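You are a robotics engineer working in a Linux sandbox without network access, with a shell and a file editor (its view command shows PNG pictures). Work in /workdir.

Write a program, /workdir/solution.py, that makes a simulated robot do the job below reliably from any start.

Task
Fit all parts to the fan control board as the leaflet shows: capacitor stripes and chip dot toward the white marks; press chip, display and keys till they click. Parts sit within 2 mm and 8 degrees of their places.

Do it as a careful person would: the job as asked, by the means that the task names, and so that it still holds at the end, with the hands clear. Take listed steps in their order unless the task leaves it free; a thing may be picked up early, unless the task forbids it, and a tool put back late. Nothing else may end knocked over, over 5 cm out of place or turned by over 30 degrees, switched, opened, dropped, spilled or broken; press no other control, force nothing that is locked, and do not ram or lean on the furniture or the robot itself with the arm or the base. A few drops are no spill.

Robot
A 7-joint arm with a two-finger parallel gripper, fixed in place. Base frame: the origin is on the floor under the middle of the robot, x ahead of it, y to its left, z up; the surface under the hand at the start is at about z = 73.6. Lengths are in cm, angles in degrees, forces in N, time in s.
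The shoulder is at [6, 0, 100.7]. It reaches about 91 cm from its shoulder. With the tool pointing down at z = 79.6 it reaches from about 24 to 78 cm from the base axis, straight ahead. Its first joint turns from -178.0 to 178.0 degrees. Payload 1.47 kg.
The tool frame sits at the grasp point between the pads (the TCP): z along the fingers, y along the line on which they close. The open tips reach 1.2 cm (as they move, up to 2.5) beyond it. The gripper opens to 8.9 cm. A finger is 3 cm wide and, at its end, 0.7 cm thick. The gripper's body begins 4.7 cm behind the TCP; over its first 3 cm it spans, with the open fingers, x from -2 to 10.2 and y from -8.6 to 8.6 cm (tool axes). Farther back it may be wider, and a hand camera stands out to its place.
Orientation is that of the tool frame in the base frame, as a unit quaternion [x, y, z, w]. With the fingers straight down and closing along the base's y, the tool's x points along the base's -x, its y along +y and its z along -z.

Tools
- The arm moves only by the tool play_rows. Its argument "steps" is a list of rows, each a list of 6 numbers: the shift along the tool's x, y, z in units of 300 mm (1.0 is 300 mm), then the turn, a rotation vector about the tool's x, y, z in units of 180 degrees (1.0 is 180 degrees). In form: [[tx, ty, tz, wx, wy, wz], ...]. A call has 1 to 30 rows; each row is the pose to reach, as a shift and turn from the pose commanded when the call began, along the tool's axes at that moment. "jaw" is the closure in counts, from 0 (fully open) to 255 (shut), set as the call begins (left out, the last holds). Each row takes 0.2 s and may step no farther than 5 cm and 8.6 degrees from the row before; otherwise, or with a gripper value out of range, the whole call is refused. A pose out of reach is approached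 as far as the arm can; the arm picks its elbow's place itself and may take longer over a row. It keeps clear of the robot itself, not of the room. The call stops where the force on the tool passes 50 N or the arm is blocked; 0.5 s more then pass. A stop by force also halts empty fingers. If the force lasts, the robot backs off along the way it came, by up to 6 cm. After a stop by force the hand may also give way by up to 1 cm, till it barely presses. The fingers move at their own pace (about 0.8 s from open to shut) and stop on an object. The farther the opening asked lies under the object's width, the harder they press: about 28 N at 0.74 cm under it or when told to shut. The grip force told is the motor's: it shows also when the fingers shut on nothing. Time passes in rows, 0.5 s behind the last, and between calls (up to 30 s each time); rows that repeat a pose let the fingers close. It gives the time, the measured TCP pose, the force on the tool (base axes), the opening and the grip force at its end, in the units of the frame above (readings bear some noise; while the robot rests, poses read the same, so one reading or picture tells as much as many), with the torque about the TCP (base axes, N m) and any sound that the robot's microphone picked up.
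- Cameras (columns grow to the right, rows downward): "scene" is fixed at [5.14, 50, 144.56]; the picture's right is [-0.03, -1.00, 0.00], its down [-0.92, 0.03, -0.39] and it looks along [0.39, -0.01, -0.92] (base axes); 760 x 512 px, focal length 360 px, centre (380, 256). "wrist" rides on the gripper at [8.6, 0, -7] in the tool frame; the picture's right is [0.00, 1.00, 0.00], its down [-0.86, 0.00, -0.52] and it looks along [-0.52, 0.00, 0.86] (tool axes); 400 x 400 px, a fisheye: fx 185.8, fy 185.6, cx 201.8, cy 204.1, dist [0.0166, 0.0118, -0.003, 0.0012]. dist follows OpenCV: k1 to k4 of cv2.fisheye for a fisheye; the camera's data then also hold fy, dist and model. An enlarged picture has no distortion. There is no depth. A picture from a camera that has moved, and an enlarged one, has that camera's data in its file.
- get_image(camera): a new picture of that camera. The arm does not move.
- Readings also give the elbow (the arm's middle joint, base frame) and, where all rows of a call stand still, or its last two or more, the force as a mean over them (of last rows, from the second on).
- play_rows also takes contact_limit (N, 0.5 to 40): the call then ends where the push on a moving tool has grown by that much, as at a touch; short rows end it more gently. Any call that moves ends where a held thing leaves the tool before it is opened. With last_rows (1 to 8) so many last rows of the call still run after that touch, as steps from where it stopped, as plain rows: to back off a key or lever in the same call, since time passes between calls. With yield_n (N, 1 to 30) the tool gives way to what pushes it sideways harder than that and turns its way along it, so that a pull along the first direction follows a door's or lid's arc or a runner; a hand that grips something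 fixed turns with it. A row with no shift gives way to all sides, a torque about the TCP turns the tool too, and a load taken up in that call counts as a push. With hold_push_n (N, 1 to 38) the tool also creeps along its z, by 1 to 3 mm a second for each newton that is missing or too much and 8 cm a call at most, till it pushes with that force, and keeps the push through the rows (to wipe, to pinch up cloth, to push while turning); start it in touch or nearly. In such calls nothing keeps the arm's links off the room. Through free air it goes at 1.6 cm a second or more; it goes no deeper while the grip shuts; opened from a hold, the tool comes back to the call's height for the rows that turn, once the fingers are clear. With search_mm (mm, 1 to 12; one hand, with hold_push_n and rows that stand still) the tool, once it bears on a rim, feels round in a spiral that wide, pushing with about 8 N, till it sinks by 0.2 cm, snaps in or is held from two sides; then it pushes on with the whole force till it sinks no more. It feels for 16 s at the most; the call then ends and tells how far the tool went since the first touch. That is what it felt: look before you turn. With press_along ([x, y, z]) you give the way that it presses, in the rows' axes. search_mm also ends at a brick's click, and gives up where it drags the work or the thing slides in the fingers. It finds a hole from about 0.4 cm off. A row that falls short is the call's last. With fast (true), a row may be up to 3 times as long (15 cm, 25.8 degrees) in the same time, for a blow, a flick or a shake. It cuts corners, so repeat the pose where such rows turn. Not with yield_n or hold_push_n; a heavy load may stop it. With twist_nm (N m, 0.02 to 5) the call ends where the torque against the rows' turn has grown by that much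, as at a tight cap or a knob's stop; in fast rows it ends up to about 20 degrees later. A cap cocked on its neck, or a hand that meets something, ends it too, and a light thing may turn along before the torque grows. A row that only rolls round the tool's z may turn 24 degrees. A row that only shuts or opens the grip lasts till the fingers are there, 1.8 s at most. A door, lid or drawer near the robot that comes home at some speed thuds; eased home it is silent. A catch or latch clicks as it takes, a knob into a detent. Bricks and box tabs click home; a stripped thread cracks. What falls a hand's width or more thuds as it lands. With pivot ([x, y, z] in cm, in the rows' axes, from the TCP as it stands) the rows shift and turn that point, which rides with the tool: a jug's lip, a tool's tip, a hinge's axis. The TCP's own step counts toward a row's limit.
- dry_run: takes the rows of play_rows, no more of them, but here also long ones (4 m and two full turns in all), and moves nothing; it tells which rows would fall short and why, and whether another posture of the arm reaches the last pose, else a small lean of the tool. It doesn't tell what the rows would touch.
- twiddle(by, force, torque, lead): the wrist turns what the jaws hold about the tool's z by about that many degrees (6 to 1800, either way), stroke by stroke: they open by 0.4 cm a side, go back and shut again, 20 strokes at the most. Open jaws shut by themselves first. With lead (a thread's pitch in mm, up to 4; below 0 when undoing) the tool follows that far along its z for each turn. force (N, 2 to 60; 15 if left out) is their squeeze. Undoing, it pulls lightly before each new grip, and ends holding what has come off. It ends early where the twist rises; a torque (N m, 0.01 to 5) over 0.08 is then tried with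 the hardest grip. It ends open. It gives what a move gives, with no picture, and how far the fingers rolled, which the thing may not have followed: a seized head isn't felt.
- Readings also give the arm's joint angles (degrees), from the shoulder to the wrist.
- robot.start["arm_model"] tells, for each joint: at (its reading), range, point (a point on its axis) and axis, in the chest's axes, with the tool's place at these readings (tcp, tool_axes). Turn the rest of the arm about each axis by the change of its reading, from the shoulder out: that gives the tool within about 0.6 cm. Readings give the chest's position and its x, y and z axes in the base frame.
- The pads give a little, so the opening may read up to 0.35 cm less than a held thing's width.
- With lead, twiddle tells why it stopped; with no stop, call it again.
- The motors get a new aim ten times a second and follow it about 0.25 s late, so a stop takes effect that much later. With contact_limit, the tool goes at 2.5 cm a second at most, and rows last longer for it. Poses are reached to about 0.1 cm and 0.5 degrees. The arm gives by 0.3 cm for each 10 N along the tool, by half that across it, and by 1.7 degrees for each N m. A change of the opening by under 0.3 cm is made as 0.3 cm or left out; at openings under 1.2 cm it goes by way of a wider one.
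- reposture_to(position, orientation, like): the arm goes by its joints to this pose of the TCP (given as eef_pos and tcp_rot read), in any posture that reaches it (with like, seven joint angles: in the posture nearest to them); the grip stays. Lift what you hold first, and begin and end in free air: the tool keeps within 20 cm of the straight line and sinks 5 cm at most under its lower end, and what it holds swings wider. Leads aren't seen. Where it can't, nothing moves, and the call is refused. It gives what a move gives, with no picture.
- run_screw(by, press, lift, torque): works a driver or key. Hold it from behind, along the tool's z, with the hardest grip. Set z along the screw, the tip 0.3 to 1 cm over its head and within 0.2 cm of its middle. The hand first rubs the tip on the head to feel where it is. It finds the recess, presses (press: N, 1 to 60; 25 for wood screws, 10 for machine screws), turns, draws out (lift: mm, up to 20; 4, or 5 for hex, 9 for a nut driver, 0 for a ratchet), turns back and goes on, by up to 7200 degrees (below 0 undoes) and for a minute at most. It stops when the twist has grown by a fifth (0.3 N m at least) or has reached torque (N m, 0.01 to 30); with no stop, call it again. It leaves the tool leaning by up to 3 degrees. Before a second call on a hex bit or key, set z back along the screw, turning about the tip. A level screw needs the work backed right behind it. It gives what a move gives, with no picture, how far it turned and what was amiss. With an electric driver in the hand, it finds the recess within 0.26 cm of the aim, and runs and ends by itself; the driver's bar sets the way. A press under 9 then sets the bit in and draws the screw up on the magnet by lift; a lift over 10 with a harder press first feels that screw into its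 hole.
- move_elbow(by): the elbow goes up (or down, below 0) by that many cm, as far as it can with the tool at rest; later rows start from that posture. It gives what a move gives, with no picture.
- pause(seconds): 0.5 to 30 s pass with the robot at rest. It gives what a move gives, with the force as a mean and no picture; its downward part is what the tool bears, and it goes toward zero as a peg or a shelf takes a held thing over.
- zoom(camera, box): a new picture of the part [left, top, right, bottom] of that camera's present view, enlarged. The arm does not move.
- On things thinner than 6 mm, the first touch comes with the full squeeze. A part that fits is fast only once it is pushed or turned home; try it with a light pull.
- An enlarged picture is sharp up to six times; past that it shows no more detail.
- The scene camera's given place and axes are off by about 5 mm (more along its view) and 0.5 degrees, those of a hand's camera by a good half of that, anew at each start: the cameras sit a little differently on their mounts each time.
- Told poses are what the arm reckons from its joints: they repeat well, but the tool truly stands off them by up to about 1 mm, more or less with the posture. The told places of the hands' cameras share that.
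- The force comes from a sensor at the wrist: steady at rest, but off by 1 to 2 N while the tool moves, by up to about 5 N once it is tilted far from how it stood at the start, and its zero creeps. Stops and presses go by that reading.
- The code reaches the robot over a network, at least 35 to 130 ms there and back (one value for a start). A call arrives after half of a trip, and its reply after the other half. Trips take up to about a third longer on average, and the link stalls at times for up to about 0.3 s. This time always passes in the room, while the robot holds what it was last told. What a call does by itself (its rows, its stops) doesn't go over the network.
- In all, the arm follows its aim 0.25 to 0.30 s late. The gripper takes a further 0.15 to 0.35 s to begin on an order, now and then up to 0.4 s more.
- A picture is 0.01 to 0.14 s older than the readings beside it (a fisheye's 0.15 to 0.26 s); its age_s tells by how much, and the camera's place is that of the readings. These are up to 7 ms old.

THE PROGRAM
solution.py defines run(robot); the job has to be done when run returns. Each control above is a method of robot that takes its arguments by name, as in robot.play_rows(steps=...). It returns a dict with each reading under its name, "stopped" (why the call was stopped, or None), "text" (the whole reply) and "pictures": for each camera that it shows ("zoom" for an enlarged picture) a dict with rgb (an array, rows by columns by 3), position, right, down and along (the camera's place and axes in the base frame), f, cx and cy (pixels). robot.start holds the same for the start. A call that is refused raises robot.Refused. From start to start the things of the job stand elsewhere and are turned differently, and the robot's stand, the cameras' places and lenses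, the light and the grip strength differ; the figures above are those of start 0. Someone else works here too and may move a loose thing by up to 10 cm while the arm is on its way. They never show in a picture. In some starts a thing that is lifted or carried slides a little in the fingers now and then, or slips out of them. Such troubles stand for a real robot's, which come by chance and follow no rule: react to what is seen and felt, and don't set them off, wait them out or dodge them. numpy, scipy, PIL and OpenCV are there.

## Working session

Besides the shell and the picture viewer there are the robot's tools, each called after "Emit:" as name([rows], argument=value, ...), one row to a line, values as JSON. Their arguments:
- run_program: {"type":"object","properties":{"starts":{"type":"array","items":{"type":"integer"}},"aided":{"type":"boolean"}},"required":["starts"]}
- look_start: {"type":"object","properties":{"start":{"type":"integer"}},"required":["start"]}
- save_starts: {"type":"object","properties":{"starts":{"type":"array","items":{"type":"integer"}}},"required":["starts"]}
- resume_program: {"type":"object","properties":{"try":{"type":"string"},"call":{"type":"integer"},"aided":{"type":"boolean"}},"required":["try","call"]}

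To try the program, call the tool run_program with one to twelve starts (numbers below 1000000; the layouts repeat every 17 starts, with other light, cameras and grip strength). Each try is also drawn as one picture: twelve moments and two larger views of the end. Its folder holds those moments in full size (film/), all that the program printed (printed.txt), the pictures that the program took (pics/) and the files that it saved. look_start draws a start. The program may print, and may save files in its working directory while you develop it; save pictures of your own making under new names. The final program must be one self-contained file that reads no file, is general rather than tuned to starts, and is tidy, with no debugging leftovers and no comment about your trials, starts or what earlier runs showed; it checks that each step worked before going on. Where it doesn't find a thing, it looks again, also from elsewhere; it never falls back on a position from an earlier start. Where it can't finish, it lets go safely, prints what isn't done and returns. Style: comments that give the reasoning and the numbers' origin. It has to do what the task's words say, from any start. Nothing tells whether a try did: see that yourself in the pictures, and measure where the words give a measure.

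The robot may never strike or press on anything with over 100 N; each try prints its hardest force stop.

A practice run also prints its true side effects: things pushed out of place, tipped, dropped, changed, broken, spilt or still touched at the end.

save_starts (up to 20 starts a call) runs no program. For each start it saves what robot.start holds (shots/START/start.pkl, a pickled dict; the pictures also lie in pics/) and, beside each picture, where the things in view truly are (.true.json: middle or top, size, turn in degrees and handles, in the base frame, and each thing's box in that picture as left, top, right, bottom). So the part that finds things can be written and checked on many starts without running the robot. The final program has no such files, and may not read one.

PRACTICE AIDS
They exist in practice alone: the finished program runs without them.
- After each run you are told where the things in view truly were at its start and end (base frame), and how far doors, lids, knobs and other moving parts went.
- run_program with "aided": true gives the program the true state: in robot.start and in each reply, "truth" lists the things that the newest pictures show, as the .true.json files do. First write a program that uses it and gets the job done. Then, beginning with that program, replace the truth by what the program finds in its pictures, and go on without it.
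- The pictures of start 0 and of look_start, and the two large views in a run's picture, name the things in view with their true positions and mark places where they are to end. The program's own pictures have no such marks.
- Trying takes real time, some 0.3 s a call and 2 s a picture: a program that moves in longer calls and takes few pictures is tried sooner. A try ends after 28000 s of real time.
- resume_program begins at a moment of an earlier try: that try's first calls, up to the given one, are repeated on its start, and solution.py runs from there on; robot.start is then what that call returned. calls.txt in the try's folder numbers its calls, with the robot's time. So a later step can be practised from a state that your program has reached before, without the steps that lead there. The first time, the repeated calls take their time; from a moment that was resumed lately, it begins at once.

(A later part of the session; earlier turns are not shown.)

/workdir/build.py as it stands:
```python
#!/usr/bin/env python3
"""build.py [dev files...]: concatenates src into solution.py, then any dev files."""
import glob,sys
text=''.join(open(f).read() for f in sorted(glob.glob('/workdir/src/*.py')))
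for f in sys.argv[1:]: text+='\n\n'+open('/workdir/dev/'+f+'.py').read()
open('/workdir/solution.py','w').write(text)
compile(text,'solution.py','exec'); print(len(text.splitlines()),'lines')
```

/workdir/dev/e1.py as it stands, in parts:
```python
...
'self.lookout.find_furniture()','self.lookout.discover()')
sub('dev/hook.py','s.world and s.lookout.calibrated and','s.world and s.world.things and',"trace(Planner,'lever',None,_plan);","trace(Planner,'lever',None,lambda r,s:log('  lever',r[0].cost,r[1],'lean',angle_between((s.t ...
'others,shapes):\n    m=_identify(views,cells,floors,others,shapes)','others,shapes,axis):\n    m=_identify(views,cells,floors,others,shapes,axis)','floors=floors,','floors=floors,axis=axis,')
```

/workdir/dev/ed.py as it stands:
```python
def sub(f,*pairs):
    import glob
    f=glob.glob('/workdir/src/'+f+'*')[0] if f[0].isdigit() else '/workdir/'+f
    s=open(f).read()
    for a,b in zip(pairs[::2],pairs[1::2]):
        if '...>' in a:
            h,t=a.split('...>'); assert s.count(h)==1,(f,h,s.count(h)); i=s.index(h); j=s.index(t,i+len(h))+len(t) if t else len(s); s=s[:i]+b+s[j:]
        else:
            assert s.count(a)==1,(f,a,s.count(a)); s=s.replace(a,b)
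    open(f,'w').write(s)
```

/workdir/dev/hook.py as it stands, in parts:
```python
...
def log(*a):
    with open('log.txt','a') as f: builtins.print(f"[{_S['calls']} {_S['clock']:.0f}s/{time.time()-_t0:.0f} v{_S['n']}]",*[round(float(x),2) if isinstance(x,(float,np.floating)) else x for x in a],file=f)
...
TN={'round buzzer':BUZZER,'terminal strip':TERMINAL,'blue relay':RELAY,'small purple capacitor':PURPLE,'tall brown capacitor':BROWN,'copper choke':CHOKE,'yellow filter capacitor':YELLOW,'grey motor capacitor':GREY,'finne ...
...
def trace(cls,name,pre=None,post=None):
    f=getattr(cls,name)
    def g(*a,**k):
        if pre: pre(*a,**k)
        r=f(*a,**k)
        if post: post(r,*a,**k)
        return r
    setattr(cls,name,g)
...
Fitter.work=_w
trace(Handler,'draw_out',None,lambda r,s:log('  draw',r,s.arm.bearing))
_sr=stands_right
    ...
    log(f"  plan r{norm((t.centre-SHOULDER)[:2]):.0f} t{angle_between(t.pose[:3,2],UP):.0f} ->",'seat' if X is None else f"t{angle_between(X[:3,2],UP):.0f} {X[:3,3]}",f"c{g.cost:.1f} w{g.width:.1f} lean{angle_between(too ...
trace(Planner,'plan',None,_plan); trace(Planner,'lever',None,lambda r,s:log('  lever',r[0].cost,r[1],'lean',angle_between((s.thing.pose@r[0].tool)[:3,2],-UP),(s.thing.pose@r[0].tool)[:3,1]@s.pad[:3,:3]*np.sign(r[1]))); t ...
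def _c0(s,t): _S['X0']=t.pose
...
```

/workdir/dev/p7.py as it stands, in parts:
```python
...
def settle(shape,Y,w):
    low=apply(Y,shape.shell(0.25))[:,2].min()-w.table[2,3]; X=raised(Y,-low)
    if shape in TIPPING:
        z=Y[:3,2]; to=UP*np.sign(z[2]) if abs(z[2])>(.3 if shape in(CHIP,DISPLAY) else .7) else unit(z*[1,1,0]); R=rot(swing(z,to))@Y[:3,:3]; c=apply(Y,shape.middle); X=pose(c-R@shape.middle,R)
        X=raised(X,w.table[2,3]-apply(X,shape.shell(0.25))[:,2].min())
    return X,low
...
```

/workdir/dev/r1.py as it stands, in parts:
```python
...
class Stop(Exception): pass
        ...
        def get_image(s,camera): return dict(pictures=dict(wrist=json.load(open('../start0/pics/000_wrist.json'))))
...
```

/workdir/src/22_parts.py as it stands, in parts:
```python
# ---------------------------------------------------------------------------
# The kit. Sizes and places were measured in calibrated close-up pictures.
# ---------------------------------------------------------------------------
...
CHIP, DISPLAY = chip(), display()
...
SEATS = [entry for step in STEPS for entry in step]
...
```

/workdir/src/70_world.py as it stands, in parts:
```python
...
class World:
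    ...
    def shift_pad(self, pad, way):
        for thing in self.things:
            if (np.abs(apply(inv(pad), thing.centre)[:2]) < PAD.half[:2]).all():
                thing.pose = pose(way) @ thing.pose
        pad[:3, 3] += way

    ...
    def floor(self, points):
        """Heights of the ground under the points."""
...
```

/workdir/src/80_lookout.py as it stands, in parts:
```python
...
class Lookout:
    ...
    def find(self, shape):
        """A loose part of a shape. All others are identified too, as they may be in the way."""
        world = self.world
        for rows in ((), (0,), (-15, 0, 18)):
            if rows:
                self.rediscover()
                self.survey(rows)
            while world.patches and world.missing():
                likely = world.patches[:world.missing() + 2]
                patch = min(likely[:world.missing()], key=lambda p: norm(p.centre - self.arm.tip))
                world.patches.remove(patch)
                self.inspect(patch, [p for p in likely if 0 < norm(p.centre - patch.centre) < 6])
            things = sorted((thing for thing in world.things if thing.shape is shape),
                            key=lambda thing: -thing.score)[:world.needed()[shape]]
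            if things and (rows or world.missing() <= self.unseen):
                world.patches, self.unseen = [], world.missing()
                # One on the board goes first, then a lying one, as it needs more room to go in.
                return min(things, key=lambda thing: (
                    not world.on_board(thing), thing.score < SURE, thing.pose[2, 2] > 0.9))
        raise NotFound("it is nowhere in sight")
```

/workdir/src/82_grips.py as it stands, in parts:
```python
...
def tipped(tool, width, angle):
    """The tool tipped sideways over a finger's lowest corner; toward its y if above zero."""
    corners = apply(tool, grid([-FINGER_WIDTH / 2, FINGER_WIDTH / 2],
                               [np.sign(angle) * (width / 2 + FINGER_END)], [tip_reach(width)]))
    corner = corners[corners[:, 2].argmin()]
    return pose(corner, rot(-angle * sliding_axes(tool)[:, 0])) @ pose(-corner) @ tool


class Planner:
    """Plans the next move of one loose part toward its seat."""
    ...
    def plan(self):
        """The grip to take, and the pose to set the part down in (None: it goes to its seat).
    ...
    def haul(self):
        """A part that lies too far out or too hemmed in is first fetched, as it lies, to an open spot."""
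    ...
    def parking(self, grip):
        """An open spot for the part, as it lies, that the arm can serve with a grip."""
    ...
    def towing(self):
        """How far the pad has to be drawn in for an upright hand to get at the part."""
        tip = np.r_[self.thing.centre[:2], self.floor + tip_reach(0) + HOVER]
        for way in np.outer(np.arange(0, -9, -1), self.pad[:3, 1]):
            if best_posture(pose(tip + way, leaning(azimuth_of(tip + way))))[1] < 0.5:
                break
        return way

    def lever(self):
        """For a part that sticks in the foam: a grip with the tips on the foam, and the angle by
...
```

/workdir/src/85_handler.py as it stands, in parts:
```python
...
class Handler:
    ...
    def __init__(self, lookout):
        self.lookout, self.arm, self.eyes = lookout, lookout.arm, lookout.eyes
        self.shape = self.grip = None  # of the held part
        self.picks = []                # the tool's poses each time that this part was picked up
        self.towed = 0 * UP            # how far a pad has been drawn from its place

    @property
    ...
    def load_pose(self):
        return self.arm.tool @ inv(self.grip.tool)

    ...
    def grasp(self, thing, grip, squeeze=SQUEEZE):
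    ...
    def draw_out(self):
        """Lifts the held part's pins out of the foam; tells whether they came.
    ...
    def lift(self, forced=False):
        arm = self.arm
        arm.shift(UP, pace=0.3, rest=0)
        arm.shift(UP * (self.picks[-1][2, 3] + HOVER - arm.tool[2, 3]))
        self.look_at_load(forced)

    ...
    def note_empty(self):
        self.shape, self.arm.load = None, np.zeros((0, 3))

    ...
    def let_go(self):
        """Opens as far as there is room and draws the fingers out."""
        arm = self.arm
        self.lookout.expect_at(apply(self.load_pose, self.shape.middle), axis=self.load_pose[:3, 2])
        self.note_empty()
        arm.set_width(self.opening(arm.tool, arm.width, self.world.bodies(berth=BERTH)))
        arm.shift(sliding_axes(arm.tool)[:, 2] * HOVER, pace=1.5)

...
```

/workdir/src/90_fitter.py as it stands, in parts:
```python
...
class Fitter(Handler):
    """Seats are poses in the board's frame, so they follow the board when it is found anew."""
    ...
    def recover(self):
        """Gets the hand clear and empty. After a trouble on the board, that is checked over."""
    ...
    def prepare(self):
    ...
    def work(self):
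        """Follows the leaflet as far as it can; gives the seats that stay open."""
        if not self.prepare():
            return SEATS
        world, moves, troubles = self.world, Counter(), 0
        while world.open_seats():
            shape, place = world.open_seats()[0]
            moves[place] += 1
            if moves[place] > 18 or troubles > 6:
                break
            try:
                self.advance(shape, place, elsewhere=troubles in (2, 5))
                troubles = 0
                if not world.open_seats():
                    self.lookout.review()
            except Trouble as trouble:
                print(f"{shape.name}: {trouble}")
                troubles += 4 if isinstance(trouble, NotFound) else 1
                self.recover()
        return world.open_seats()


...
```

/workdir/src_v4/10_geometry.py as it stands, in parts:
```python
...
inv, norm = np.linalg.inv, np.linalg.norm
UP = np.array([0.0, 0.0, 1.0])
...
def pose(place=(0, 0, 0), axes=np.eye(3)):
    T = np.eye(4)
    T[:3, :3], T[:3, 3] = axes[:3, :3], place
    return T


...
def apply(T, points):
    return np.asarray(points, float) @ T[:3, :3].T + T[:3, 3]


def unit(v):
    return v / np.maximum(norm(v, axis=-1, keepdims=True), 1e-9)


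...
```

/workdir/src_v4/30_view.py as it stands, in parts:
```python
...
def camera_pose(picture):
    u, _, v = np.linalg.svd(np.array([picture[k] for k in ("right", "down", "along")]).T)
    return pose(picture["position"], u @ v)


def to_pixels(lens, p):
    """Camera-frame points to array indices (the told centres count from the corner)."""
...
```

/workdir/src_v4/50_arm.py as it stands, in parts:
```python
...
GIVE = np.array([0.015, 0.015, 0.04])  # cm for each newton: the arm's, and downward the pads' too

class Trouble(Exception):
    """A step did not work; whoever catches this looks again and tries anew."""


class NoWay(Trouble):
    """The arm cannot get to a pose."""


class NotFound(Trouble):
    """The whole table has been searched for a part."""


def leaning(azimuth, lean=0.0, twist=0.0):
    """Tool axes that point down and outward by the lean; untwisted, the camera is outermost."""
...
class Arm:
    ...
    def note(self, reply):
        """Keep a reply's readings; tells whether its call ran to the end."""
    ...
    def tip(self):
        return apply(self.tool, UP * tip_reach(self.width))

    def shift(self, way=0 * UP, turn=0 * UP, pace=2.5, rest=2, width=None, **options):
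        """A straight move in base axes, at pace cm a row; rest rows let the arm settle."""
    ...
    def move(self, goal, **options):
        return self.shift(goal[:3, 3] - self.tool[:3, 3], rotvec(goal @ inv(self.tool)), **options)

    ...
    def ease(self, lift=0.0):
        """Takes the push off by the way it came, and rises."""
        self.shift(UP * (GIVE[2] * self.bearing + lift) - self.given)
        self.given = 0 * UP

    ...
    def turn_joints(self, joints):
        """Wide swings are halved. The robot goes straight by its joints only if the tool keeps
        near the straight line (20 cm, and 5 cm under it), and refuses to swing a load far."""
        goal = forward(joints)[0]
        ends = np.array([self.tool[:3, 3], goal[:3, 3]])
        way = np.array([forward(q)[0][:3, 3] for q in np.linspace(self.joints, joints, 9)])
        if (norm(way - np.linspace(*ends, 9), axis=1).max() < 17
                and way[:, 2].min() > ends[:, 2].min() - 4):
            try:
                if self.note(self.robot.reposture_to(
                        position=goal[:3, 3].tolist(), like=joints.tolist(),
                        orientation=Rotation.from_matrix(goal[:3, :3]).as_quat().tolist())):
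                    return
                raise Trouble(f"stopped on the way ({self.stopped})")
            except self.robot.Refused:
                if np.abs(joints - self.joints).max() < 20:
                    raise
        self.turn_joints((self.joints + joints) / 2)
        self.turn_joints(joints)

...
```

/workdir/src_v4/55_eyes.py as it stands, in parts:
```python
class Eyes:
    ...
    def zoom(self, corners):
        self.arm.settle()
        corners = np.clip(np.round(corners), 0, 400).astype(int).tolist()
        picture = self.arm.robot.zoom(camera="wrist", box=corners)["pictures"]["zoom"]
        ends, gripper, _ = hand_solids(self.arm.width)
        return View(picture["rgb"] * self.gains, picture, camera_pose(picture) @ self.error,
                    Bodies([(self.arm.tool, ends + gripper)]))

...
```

View /workdir/start0/pics/000_scene.png

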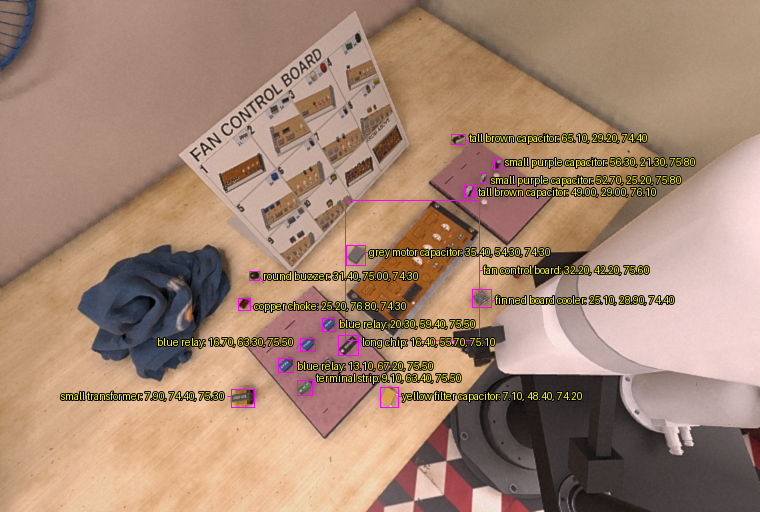

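```bash
cd /workdir/dev && python3 - <<'E'
from ed import sub
sub('50','''class Trouble(Exception):...>"""The whole table has been searched for a part."""
''','''class Trouble(Exception):
    """A step did not work; whoever catches this looks again and tries anew."""
    weight = 1  # toward giving a part up


class NoWay(Trouble):
    """The arm cannot get to a pose."""


class Setback(Trouble):
    """A trouble that is not worth more than two further tries."""
    weight = 3
''',
'''                raise Trouble(f"stopped on the way ({self.stopped})")''','''                kind = Trouble if "left the tool" in self.stopped else Setback
                raise kind(f"stopped on the way ({self.stopped})")''')
sub('80','raise NotFound(','raise Setback(')
sub('82','    def towing(self):...>        return way\n\n','')
sub('70','    def shift_pad(self, pad, way):...>pad[:3, 3] += way\n\n','')
sub('85','        self.towed = 0 * UP            # how far a pad has been drawn from its place\n','        self.stuck = []                # where parts would not come out of the foam\n',
'    def draw_out(self):...>            raise Trouble("it sticks in the foam")\n','''    def draw_out(self, pad):
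        """Lifts the held part's pins out of the foam.

        Beside a slit they stick, and the pad (2.4 N, half that by its edge) comes along. It is
        then set back, and all that it may have shifted has to be found anew.
        """
        arm, world = self.arm, self.world
        for height in (0.7, 1.4):
            arm.shift(0.7 * UP, pace=0.3)
            arm.settle()
            if arm.bearing < -0.8:
                arm.shift(-height * UP, pace=0.3, contact_limit=4)
                self.stuck.append(self.load_pose[:3, 3])
                self.let_go()
                world.things = [t for t in world.things if norm((t.pose - pad)[:3, 3]) > 18]
                raise Setback("it sticks in the foam")

    def pry(self, turn):
        """Tips the held part over, bearing on the pad with 10 N. Held flat, it has to follow."""
        arm = self.arm
        for angle in [0] + [turn / 11] * 11:
            if arm.width > self.grip.width - 0.25:
                arm.move(pose(GIVE * (arm.force - arm.zero - 10 * UP)) @ tipped(arm.tool, arm.width, angle))
        arm.ease()

    def pick_up(self, thing, place, elsewhere):
        """Lifts a part; gives the pose to set it down in, or None if it can go to its place."""
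        planner = Planner(self.world, thing, place, self.picks)
        stuck = planner.pad is not None and any(norm(thing.centre - spot) < 2.5 for spot in self.stuck)
        if stuck:
            grip, turn = planner.lever()
            rest = planner.parking(grip)
            self.grasp(thing, grip, squeeze=grip.width)
            self.pry(turn)
        else:
            grip, rest = planner.haul() if elsewhere else planner.plan()
            self.grasp(thing, grip)
        if planner.pad is not None:
            self.draw_out(planner.pad)
        self.lift(forced=stuck)
        return rest
''')
sub('90','            planner = Planner(world, thing, place, self.picks)...>            self.lift(forced=stuck)\n','            rest = self.pick_up(thing, place, elsewhere)\n',
'4 if isinstance(trouble, NotFound) else 1','trouble.weight')
sub('dev/hook.py',"trace(Handler,'draw_out',None,lambda r,s:log('  draw',r,s.arm.bearing))","trace(Handler,'draw_out',None,lambda r,s,p:log('  draw',s.arm.bearing))"," trace(Handler,'tow',None,lambda r,s,p,w:log('  tow',w,s.arm.force-s.arm.zero,s.arm.width));","")
E
cat > x4.py <<'E'
import os
_N=int(os.getcwd().split('start')[-1])
def _track(self,shape,p):
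    r=self.arm.robot; S=r.start['pictures']['scene']; out=[]; t0=_S['clock']
    def tr(p,h=110):
        u=to_pixels(S,apply(inv(camera_pose(S)),p)); b=np.clip(np.r_[u-h,u+h],0,[760,512,760,512]).astype(int)
        _S['truth']=[]
        try: r.zoom(camera='scene',box=b.tolist())
        except r.Refused: pass
        T=list(_S['truth']); r.get_image(camera='wrist'); T+=_S['truth']
        K=[t.centre for t in self.world.things if t.shape is shape]+_S.setdefault('old',[])
        T=[t for t in T if TN.get(t['name']) is shape and all(norm(k-t['centre'])>1.2 for k in K)]
        return min(T,key=lambda t:norm(p-t['centre'])) if T else None
    p0=p; last=None
    for dt in (0,1,2,4,8,16,30):
        if dt: r.pause(seconds=dt)
        t=tr(p)
        if t is None: out.append('?'); continue
        p=np.array(t['centre']); out.append(f"{norm((p-p0)[:2]):.1f}")
        if last is not None and norm(p-last)<.15 and dt>1: break
        last=p
    _S['old'].append(p)
    return ' '.join(out),t and (round(p[2]-self.world.table[2,3],1),t['tilt'])
def _work2(self):
    self.prepare(); arm=self.arm; w=self.world; self.lookout.find(CHIP); self.lookout.unseen=99
    for k,(shape,place) in enumerate([e for e in SEATS if e[0].round]):
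        try:
            self.lookout.unseen=99; thing=self.lookout.find(shape); w.things.remove(thing); self.picks=[]
            self.pick_up(thing,place,False)
            v=(5,25)[(k+_N)%2]
            way=unit((w.board[:3,3]-arm.tip)*[1,1,0]); arm.shift(UP*max(0,w.board[2,3]+3-arm.tip[2]))
            for _ in range(4):
                if w.floor(arm.tip+way*v*.2)[0]<w.table[2,3]+.1: break
                arm.shift(-3.5*w.bench[:3,1])
            row=np.r_[way*v*.2@arm.tool[:3,:3]/30,0,0,0]; p=apply(self.load_pose,shape.middle)
            arm.note(arm.robot.play_rows(steps=np.outer([1,2,3,4],row).tolist(),jaw=120)); self.note_empty()
            log('DROP',shape.name[:6],v,*_track(self,shape,p))
        except Trouble as e: log('trouble',e); self.recover()
    return []
Fitter.work=_work2
E
cd ..; python3 build.py hook x4
```

```text
2874 lines
```

Emit:
run_program(starts=[0,3,7,8], aided=true)

```text
start 0: the program ran to its end; ended at 919 s after 605 calls; force stops 0; side effects: none; picture: runs/035_start0/film.png
truly, at the start (base frame, cm): fan control board middle [32.2, 42.2, 75.6], turned -42.0 degrees; round buzzer middle [31.4, 75.0, 74.3], turned 57.0 degrees; terminal strip middle [9.1, 63.4, 75.5], turned -47.0 degrees; blue relay middle [13.1, 67.2, 75.5], turned -47.0 degrees; blue relay middle [16.7, 63.3, 75.5], turned -47.0 degrees; blue relay middle [20.3, 59.4, 75.5], turned -47.0 degrees; small purple capacitor middle [52.7, 25.2, 75.8], turned 133.0 degrees; small purple capacitor middle [56.3, 21.3, 75.8], turned -47.0 degrees; tall brown capacitor middle [65.1, 29.2, 74.4], turned -155.0 degrees; tall brown capacitor middle [49.0, 29.0, 76.1], turned 133.0 degrees; yellow filter capacitor middle [7.1, 48.4,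 74.2], turned 148.0 degrees; copper choke middle [25.2, 76.8, 74.3], turned -120.0 degrees; finned board cooler middle [25.1, 28.9, 74.4], turned 30.0 degrees; grey motor capacitor middle [35.4, 54.3, 74.3], turned 142.0 degrees; small transformer middle [7.9, 74.4, 75.3], turned -84.0 degrees; long chip middle [16.4, 55.7, 75.1], turned -47.0 degrees
truly, at the end (base frame, cm): fan control board middle [32.2, 42.2, 75.6], turned -42.0 degrees; terminal strip middle [9.1, 63.4, 75.5], turned -47.0 degrees; blue relay middle [13.1, 67.2, 75.5], turned -47.0 degrees; blue relay middle [16.7, 63.3, 75.5], turned -47.0 degrees; blue relay middle [20.3, 59.4, 75.5], turned -47.0 degrees; small purple capacitor middle [45.1, 19.7, 76.3], turned 116.0 degrees; tall brown capacitor middle [62.7, 38.7, 74.4], turned 98.0 degrees; tall brown capacitor middle [30.1, 18.9, 74.4], turned -87.0 degrees; yellow filter capacitor middle [7.1, 48.4, 74.2], turned 148.0 degrees; copper choke middle [26.3, 79.0, 74.4], turned 56.0 degrees; finned board cooler middle [25.1, 28.9, 74.4], turned 30.0 degrees; grey motor capacitor middle [35.4, 54.3, 74.3], turned 142.0 degrees; small transformer middle [7.9, 74.4, 75.3], turned -84.0 degrees; long chip middle [16.4, 55.7, 75.1], turned -47.0 degrees; two-digit display middle [12.8, 59.6, 75.3], turned -47.0 degrees; cream key cap middle [35.1, 24.0, 74.2], turned 65.0 degrees
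All parts are fitted.

start 3: the program ran to its end; ended at 875 s after 588 calls; force stops 0; side effects: control leaflet is still touched; picture: runs/035_start3/film.png
truly, at the start (base frame, cm): fan control board middle [44.7, 44.4, 75.1], turned -56.0 degrees; round buzzer middle [12.1, 75.9, 73.8], turned 120.0 degrees; terminal strip middle [20.0, 63.8, 75.0], turned -49.0 degrees; blue relay middle [24.0, 67.4, 75.0], turned -49.0 degrees; blue relay middle [27.5, 63.4, 75.0], turned -49.0 degrees; blue relay middle [31.0, 59.4, 75.0], turned -49.0 degrees; small purple capacitor middle [62.1, 24.0, 75.2], turned 131.0 degrees; small purple capacitor middle [65.6, 20.0, 75.2], turned -49.0 degrees; tall brown capacitor middle [46.4, 23.7, 73.9], turned -137.0 degrees; tall brown capacitor middle [58.6, 28.0, 75.5], turned 131.0 degrees; yellow filter capacitor middle [35.2, 74.0, 73.6], turned 93.0 degrees; copper choke middle [42.8, 76.5, 73.8], turned -121.0 degrees; finned board cooler middle [41.9, 24.3, 73.9], turned 98.0 degrees; grey motor capacitor middle [65.2, 11.8, 73.8], turned 74.0 degrees; small transformer middle [20.7, 47.2, 74.7], turned -54.0 degrees; long chip middle [27.0, 55.8, 74.5], turned -49.0 degrees
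truly, at the end (base frame, cm): fan control board middle [44.7, 44.4, 75.1], turned -56.0 degrees; round buzzer middle [11.5, 62.3, 73.9], turned -150.0 degrees; terminal strip middle [20.0, 63.8, 75.0], turned -49.0 degrees; blue relay middle [24.0, 67.4, 75.0], turned -49.0 degrees; blue relay middle [27.5, 63.4, 75.0], turned -49.0 degrees; blue relay middle [31.0, 59.4, 75.0], turned -49.0 degrees; small purple capacitor middle [41.5, 8.2, 73.7], turned 132.0 degrees; yellow filter capacitor middle [35.2, 74.0, 73.6], turned 93.0 degrees; copper choke middle [38.8, 71.0, 73.8], turned -117.0 degrees; finned board cooler middle [41.9, 24.3, 73.9], turned 98.0 degrees; small transformer middle [20.7, 47.2, 74.7], turned -54.0 degrees; long chip middle [27.0, 55.8, 74.5], turned -49.0 degrees; two-digit display middle [23.5, 59.8, 74.7], turned -49.0 degrees; cream key cap middle [40.7, 19.4, 73.7], turned 141.0 degrees; blue work t-shirt middle [37.2, 91.4, 77.3], its own corners (two of the hem, then the upper outer ends) [[50.6, 94.2, 73.2], [37.6, 92.0, 73.2], [30.8, 103.2, 73.2], [45.4, 83.6, 73.2]], the middle of its top edge [26.3, 86.1, 73.4], 14% lying open; relay foam pad middle [25.5, 61.6, 73.8], turned -49.0 degrees
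All parts are fitted.

start 7: the program ran to its end; ended at 843 s after 577 calls; force stops 0; side effects: none; picture: runs/035_start7/film.png
truly, at the start (base frame, cm): fan control board middle [44.5, 37.4, 76.7], turned -50.0 degrees; round buzzer middle [7.7, 52.7, 75.4], turned -126.0 degrees; terminal strip middle [19.9, 56.6, 76.6], turned -48.0 degrees; blue relay middle [24.0, 60.2, 76.6], turned -48.0 degrees; blue relay middle [27.5, 56.2, 76.6], turned -48.0 degrees; blue relay middle [31.0, 52.3, 76.6], turned -48.0 degrees; small purple capacitor middle [62.3, 17.0, 76.8], turned 132.0 degrees; small purple capacitor middle [65.8, 13.1, 76.8], turned -48.0 degrees; tall brown capacitor middle [38.5, 13.5, 75.5], turned 110.0 degrees; tall brown capacitor middle [58.8, 21.0, 77.1], turned 132.0 degrees; yellow filter capacitor middle [12.9, 59.6, 75.2], turned 111.0 degrees; copper choke middle [38.7, 67.5, 75.4], turned -142.0 degrees; finned board cooler middle [71.4, 23.0, 75.5], turned 130.0 degrees; grey motor capacitor middle [83.6, 27.9, 75.4], turned -107.0 degrees; small transformer middle [14.6, 44.5, 76.3], turned -22.0 degrees; long chip middle [27.0, 48.7, 76.1], turned -48.0 degrees
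truly, at the end (base frame, cm): fan control board middle [44.5, 37.4, 76.7], turned -50.0 degrees; round buzzer middle [15.7, 52.8, 76.9], turned 116.0 degrees; terminal strip middle [19.9, 56.6, 76.6], turned -48.0 degrees; blue relay middle [24.0, 60.2, 76.6], turned -48.0 degrees; blue relay middle [27.5, 56.2, 76.6], turned -48.0 degrees; blue relay middle [31.0, 52.3, 76.6], turned -48.0 degrees; small purple capacitor middle [36.9, 6.7, 75.3], turned -86.0 degrees; small purple capacitor middle [53.6, 3.7, 75.3], turned -48.0 degrees; tall brown capacitor middle [40.8, 16.2, 75.5], turned 115.0 degrees; tall brown capacitor middle [48.1, 31.8, 78.7], turned 104.0 degrees; yellow filter capacitor middle [12.9, 59.6, 75.2], turned 111.0 degrees; copper choke middle [39.4, 66.8, 75.4], turned -154.0 degrees; finned board cooler middle [71.4, 23.0, 75.5], turned 130.0 degrees; grey motor capacitor middle [83.6, 27.9, 75.4], turned -107.0 degrees; small transformer middle [14.6, 44.5, 76.3], turned -22.0 degrees; red key cap middle [48.2, 9.1, 75.2], turned 35.0 degrees
All parts are fitted.

start 8: the program ran to its end; ended at 958 s after 618 calls; force stops 0; side effects: cb small can is still touched; picture: runs/035_start8/film.png
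truly, at the start (base frame, cm): fan control board middle [41.0, 47.7, 75.9], turned -40.0 degrees; round buzzer middle [4.2, 65.2, 74.6], turned 154.0 degrees; terminal strip middle [15.2, 65.9, 75.8], turned -40.0 degrees; blue relay middle [18.6, 70.0, 75.8], turned -40.0 degrees; blue relay middle [22.7, 66.6, 75.8], turned -40.0 degrees; blue relay middle [26.8, 63.2, 75.8], turned -40.0 degrees; small purple capacitor middle [62.8, 32.9, 76.0], turned 140.0 degrees; small purple capacitor middle [66.9, 29.5, 76.0], turned -40.0 degrees; tall brown capacitor middle [31.3, 26.7, 74.7], turned 180.0 degrees; tall brown capacitor middle [58.8, 36.3, 76.3], turned 140.0 degrees; yellow filter capacitor middle [24.3, 52.2, 74.4], turned 170.0 degrees; copper choke middle [14.2, 74.1, 74.6], turned -122.0 degrees; finned board cooler middle [45.7, 24.0, 74.7], turned -31.0 degrees; grey motor capacitor middle [42.3, 65.5, 74.6], turned -41.0 degrees; small transformer middle [27.1, 79.9, 75.5], turned -68.0 degrees; long chip middle [23.3, 59.1, 75.3], turned -40.0 degrees
truly, at the end (base frame, cm): fan control board middle [41.0, 47.7, 75.9], turned -40.0 degrees; round buzzer middle [4.5, 76.5, 74.7], turned 99.0 degrees; terminal strip middle [15.2, 65.9, 75.8], turned -40.0 degrees; blue relay middle [18.6, 70.0, 75.8], turned -40.0 degrees; blue relay middle [22.7, 66.6, 75.8], turned -40.0 degrees; blue relay middle [26.8, 63.2, 75.8], turned -40.0 degrees; small purple capacitor middle [-6.4, 10.6, 14.6], turned 74.0 degrees; yellow filter capacitor middle [24.3, 52.2, 74.4], turned 170.0 degrees; copper choke middle [6.5, 60.7, 74.6], turned 49.0 degrees; grey motor capacitor middle [42.3, 65.5, 74.6], turned -41.0 degrees; small transformer middle [27.1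, 79.9, 75.5], turned -68.0 degrees; long chip middle [23.3, 59.1, 75.3], turned -40.0 degrees; two-digit display middle [19.2, 62.5, 75.5], turned -40.0 degrees; relay foam pad middle [21.0, 64.5, 74.6], turned -40.0 degrees; control board leaflet middle [61.3, 64.5, 87.1], turned -40.0 degrees
All parts are fitted.
```

```bash
cd /workdir; grep DROP runs/035_start*/log.txt | cut -c1-260; wc -l src/*.py
```

```text
runs/035_start0/log.txt:[337 460s/546 v134] DROP white  5 ? ? ? ? ? ? ? None
runs/035_start0/log.txt:[374 550s/640 v136] DROP white  25 ? ? ? ? ? ? ? None
runs/035_start0/log.txt:[411 640s/736 v138] DROP white  5 ? ? ? ? ? ? ? None
runs/035_start0/log.txt:[445 726s/820 v140] DROP red ke 25 ? ? ? ? ? ? ? None
runs/035_start0/log.txt:[468 752s/851 v142] DROP buzzer 5 14.0 14.2 14.2 (np.float64(1.0), 90)
runs/035_start0/log.txt:[499 789s/896 v144] DROP purple 25 4.8 4.8 4.8 (np.float64(2.6), 180)
runs/035_start0/log.txt:[529 825s/942 v146] DROP purple 5 11.3 11.3 11.3 (np.float64(0.5), 90)
runs/035_start0/log.txt:[551 850s/967 v148] DROP brown  25 10.0 10.0 10.0 (np.float64(0.7), 90)
runs/035_start0/log.txt:[582 891s/1008 v150] DROP brown  5 8.9 8.9 8.9 (np.float64(0.7), 90)
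runs/035_start0/log.txt:[605 919s/1048 v152] DROP choke 25 2.7 2.5 2.5 (np.float64(0.7), 90)
runs/035_start3/log.txt:[324 425s/503 v135] DROP white  25 ? ? ? ? ? ? ? None
runs/035_start3/log.txt:[362 518s/600 v137] DROP white  5 ? ? ? ? ? ? ? None
runs/035_start3/log.txt:[399 606s/690 v139] DROP white  25 ? ? ? ? ? ? ? None
runs/035_start3/log.txt:[434 692s/782 v141] DROP red ke 5 ? ? ? ? ? ? ? None
runs/035_start3/log.txt:[456 718s/810 v143] DROP buzzer 25 13.5 13.5 13.5 (np.float64(0.8), 180)
runs/035_start3/log.txt:[487 757s/857 v145] DROP purple 5 12.0 12.0 12.0 (np.float64(0.6), 90)
runs/035_start3/log.txt:[517 793s/904 v147] DROP purple 25 8.1 8.0 8.0 (np.float64(0.6), 90)
runs/035_start3/log.txt:[539 817s/933 v149] DROP brown  5 1.7 1.7 1.7 (np.float64(1.5), 180)
runs/035_start3/log.txt:[565 849s/967 v151] DROP brown  25 8.8 8.8 8.8 (np.float64(0.8), 90)
runs/035_start3/log.txt:[588 875s/997 v153] DROP choke 5 6.1 6.9 6.9 (np.float64(0.7), 90)
runs/035_start7/log.txt:[341 463s/547 v138] DROP white  25 ? ? ? ? ? ? ? None
runs/035_start7/log.txt:[378 554s/637 v140] DROP white  5 ? ? ? ? ? ? ? None
runs/035_start7/log.txt:[416 645s/735 v142] DROP white  25 ? ? ? ? ? ? ? None
runs/035_start7/log.txt:[446 682s/780 v145] DROP buzzer 25 7.9 7.9 7.9 (np.float64(2.1), 180)
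runs/035_start7/log.txt:[477 719s/825 v147] DROP purple 5 1.7 1.7 1.7 (np.float64(0.5), 90)
runs/035_start7/log.txt:[507 756s/871 v149] DROP purple 25 15.0 15.0 15.0 (np.float64(0.5), 90)
runs/035_start7/log.txt:[529 781s/902 v151] DROP brown  5 3.9 3.9 3.9 (np.float64(0.7), 90)
runs/035_start7/log.txt:[555 813s/943 v153] DROP brown  25 15.1 15.1 15.1 (np.float64(3.9), 90)
runs/035_start7/log.txt:[577 843s/972 v155] DROP choke 5 0.7 0.7 0.7 (np.float64(0.6), 90)
runs/035_start8/log.txt:[347 483s/568 v141] DROP white  5 ? ? ? ? ? ? ? None
runs/035_start8/log.txt:[384 574s/666 v143] DROP white  25 ? ? ? ? ? ? ? None
runs/035_start8/log.txt:[421 666s/764 v145] DROP white  5 ? ? ? ? ? ? ? None
runs/035_start8/log.txt:[455 754s/851 v147] DROP red ke 25 ? ? ? ? ? ? ? None
runs/035_start8/log.txt:[477 780s/882 v149] DROP buzzer 5 8.1 11.5 11.5 (np.float64(0.9), 90)
runs/035_start8/log.txt:[508 821s/935 v151] DROP purple 25 52.4 64.8 64.8 (np.float64(-59.2), 90)
runs/035_start8/log.txt:[538 858s/985 v153] DROP purple 5 9.0 9.2 9.2 (np.float64(0.7), 90)
runs/035_start8/log.txt:[561 885s/1018 v155] DROP brown  25 6.2 6.2 6.2 (np.float64(1.6), 180)
runs/035_start8/log.txt:[592 924s/1066 v157] DROP brown  5 11.1 11.1 11.1 (np.float64(0.9), 90)
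runs/035_start8/log.txt:[618 958s/1107 v159] DROP choke 25 3.2 3.2 3.2 (np.float64(0.8), 90)
    15 src/00_head.py
   145 src/10_geometry.py
   149 src/20_models.py
   145 src/22_parts.py
   118 src/25_hand.py
   141 src/30_view.py
    79 src/40_fit.py
   223 src/45_identify.py
   178 src/50_arm.py
    42 src/55_eyes.py
   121 src/60_furniture.py
    89 src/62_board.py
   107 src/64_patches.py
   114 src/70_world.py
   294 src/80_lookout.py
   337 src/82_grips.py
   193 src/85_handler.py
   242 src/90_fitter.py
  2732 total
```

```bash
cd /workdir; cat src/90_fitter.py
```

```text
# ---------------------------------------------------------------------------
# Fitting. The board slides at 3 N, so a part is never rubbed over it to find its holes:
# it is borne down lightly, and lifted again if it does not sink.
# ---------------------------------------------------------------------------

def aims(shape):
    """Small shifts and turns with which to try a part in its seat, likeliest first.

    A hole takes a pin from 0.1 cm off. Only a round part's roll can be several degrees out.
    """
    shifts = [0 * UP, *0.14 * ring(np.arange(0, 360, 60)), *0.26 * ring(np.arange(30, 360, 60))]
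    rolls = (0, 10, -10, 20, -20) if shape.round and shape.pins else (0,)
    pairs = sorted(product(shifts, rolls), key=lambda aim: np.hypot(norm(aim[0]), aim[1] / 150))
    return [pose(shift) @ spin(roll) for shift, roll in pairs[:13]]


class Fitter(Handler):
    """Seats are poses in the board's frame, so they follow the board when it is found anew."""

    def best_seat(self, place):
        """Of the poses in which the held part fits its place, the easiest for the arm."""
        seats = [pose(place) @ spin(roll) for roll in range(0, 360, self.shape.period or 30)]
        bodies = self.world.bodies(berth=BERTH)
        efforts = [effort(self.over(seat, 0.15), self.grip.width, bodies, 0) for seat in seats]
        if np.isinf(min(efforts)):
            raise Trouble("held like this, it cannot reach its seat")
        return seats[np.argmin(efforts)]

    def over(self, seat, height):
        """The tool's pose that holds the part at a height over a seat."""
        return raised(self.world.board @ seat @ self.grip.tool, height)

    def offset(self, seat, X):
        return apply(inv(self.world.board @ seat), X[:3, 3])

    def approach(self, place):
        """Brings the held part close over its place, wherever the board now stands; gives the seat."""
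        for last in (False, True):
            seat = self.best_seat(place)
            self.lookout.go(self.over(seat, HOVER))
            self.look_at_load()
            if self.lookout.track_board(place, [(self.load_pose, self.shape.hull)]) or last:
                break
            self.lookout.locate_board()
        self.lower(self.over(seat, 1.6))
        self.look_at_load()
        self.best_seat(place)  # it may have slid on the way
        self.arm.zero = self.arm.force
        self.lower(self.over(seat, 0.9))
        return seat

    def tap(self, seat, height):
        """Bears the held part lightly down toward a height over a seat; gives the height reached."""
        self.arm.move(self.over(seat, height + 0.7), pace=0.4)
        self.arm.move(self.over(seat, height), pace=0.15)
        log('   tap', self.offset(seat, self.load_pose), self.arm.force - self.arm.zero)
        return self.offset(seat, self.load_pose)[2]

    def enter(self, seat):
        """Feels the held part into its holes; tells whether it sank."""
        arm, shape = self.arm, self.shape

        def sunk():
            return rim - self.offset(seat, self.load_pose)[2]

        # A first touch beside the holes tells how high the part stands when it is not in.
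        across = unit(arm.tool[:3, 1] * [1, 1, 0]) @ self.world.board[:3, :3]
        rim = self.tap(pose(0.33 * across) @ seat, 0.1 if shape.pins else 0.03)
        if shape.pins and rim < 0.2:
            arm.ease(0.7)
            rim = self.tap(pose(-0.33 * across) @ seat, 0.1)
            if rim < 0.2:
                raise Trouble("its pins are not underneath")
        rim = max(rim, 0.3)
        # Pins go in by 0.5 cm, and what has to click goes 0.25 cm before that.
        enough = 0.26 if shape.pins else 0.15
        for aim in aims(shape):
            arm.ease(0.4)
            if arm.bearing < -1.5:  # the holes hold it fast, and the board would come along
                arm.shift(-0.4 * UP)
                return True
            self.tap(seat @ aim, rim - 0.42)
            # A relay's pins are tight from the start. Others are only helped once they are part
            # way in: pushed while on the surface, a part turns between the pads.
            if sunk() < enough and (shape is RELAY or sunk() > 0.42 * enough):
                arm.push(26 if arm.tool[2, 2] < -0.93 and not shape.round else 12,
                         lambda: sunk() > enough + 0.03 or arm.clicked)
                log('   pushed', self.offset(seat, self.load_pose), arm.force - arm.zero)
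                self.look_at_load(forced=True)
                if angle_between(self.load_pose[:3, 2], UP) > 6:
                    break
            if sunk() >= enough or arm.clicked:
                arm.ease()
                log('   eased', self.offset(seat, self.load_pose), arm.force - arm.zero)
                return True
        arm.ease(0.4)
        return False

    def insert(self, place):
        """Leaves the held part standing in its holes; gives its seat."""
        self.arm.clicked = False
        for _ in range(2):
            seat = self.approach(place)
            if self.enter(seat):
                self.let_go()
                return seat
            self.arm.shift(HOVER * UP)
        raise Trouble("it does not go into its holes")

    def pressing_tool(self, top):
        """A free tool pose with the shut finger tips on a point; upright if the arm allows."""
        bodies = self.world.bodies()
        for lean in (0, 12, -12, 25, -25):
            tools = [pose(top, leaning(azimuth_of(top) + yaw) @ turns(0, lean))
                     @ pose([0, -0.6 * np.sign(lean), -tip_reach(0)]) for yaw in range(0, 360, 30)]
            efforts = [effort(T, -2 * PLAY, bodies) - min(finger_gap(bodies, T, 0), 0.6) for T in tools]
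            if min(efforts) < np.inf:
                return tools[np.argmin(efforts)]
        raise Trouble("the fingers cannot get at its top")

    def check_seat(self, shape, seat):
        """The camera has to show the part standing in its seat."""
        X, others = self.world.board @ seat, self.world.bodies()
        views = [self.eyes.look(apply(X, shape.middle), shape.radius + 1)]
        Y = refine(shape, X, views, [0.1, 0.1, 0.3, 3, 3, 3], others=others, reach=0.15)
        log('   seat', self.offset(seat, Y), shape.misfit(X, Y), rate(shape, Y, views, others), truth(shape, Y, X))
        dump_world(self.world, f'e{views[0].n:03d}', shape=shape.name, seat=seat)
        if rate(shape, Y, views, others) < SEATED or shape.misfit(X, Y) > 15:
            raise Trouble("it does not stand in its seat")

    def press(self, shape, seat):
        """Presses a part home with the shut fingers, and checks the height of its top."""
        arm, world = self.arm, self.world
        tool = inv(world.board) @ self.pressing_tool(apply(world.board @ seat, UP * shape.height))
        self.lookout.go(raised(world.board @ tool, HOVER))
        self.lookout.track_board(seat[:3, 3], [(world.board @ seat, shape.hull)])
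        self.check_seat(shape, seat)
        tool = world.board @ tool

        def proud():
            return arm.tool[2, 3] - tool[2, 3]

        arm.set_width(0)
        self.lower(raised(tool, 1.6))
        self.lower(raised(tool, 0.6))
        arm.zero = arm.force
        arm.touch(-0.8 * UP)
        log('   top', arm.tool[:3, 3] - tool[:3, 3])
        # Push fits take up to 35 N; the robot stops by itself at 50.
        arm.push(40, lambda: proud() < -0.3 or (
            arm.clicked and arm.bearing > 8 if shape in CLICKING else proud() < 0.08 and arm.bearing > 22))
        height = proud()
        log('   pressed', arm.tool[:3, 3] - tool[:3, 3], arm.force - arm.zero, arm.clicked)
        arm.ease(0.1)
        arm.shift(HOVER * UP)
        if abs(height) > (0.1 if shape in CLICKING and not arm.clicked else 0.2):
            raise Trouble(f"after pressing, its top is {height:+.2f} cm off")

    def stands_in(self, thing, place):
        """The seat in which a part that was taken for loose already stands, if any."""
        shape = thing.shape
        for roll in range(0, 360, shape.period or 360):
            seat = pose(place) @ spin(roll)
            fits = shape.misfit(self.world.board @ seat, thing.pose) < 15 or not thing.roll_known
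            if fits and np.abs(self.offset(seat, thing.pose)).max() < 0.3:
                return seat
        return None

    def advance(self, shape, place, elsewhere):
        """Takes a part of this shape one move nearer to its place, or home.

        elsewhere: it is only moved to an open spot, where it can be seen and gripped anew.
        """
        world, thing = self.world, self.lookout.find(shape)
        # Whatever happens from here on, the part has to be looked for anew.
        world.things.remove(thing)
        self.lookout.expect_at(thing.centre)
        if shape is DISPLAY:
            # It reads the same either way up, and is taken to lie upright for the worker.
            thing.pose = same_way(thing.pose, world.board if world.on_board(thing) else world.table)
        seat = None if elsewhere else self.stands_in(thing, place)
        if seat is None:
            rest = self.pick_up(thing, place, elsewhere)
            if rest is not None:
                self.set_down(rest)
                return
            seat = self.insert(place)
        self.press(shape, seat)
        world.fitted[place], world.patches, self.picks = (shape, seat), [], []

    def recover(self):
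        """Gets the hand clear and empty. After a trouble on the board, that is checked over."""
        arm, world = self.arm, self.world
        at_board = (np.abs(apply(inv(world.board), arm.tip)) < [*BOARD.half, 10]).all()
        if arm.tip[2] < world.board[2, 3] + HOVER - 1:
            arm.shift(HOVER * UP)
        if self.holding():
            self.put_back()
        if at_board:
            with suppress(Trouble):
                self.lookout.review()

    def prepare(self):
        for _ in range(3):
            try:
                self.lookout.discover()
                self.lookout.calibrate()
                self.lookout.survey()
                return True
            except Trouble as trouble:
                print(f"Looking around: {trouble}")
        return False

    def work(self):
        """Follows the leaflet as far as it can; gives the seats that stay open."""
        if not self.prepare():
            return SEATS
        world, moves, troubles = self.world, Counter(), 0
        while world.open_seats():
            shape, place = world.open_seats()[0]
            moves[place] += 1
            if moves[place] > 18 or troubles > 6:
                break
            try:
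                self.advance(shape, place, elsewhere=troubles in (2, 5))
                troubles = 0
                if not world.open_seats():
                    self.lookout.review()
            except Trouble as trouble:
                print(f"{shape.name}: {trouble}")
                troubles += trouble.weight
                self.recover()
        return world.open_seats()


def run(robot):
    arm = Arm(robot)
    left = Fitter(Lookout(arm, Eyes(arm))).work()
    print("Not fitted: " + ", ".join(shape.name for shape, _ in left) if left
          else "All parts are fitted.")
```

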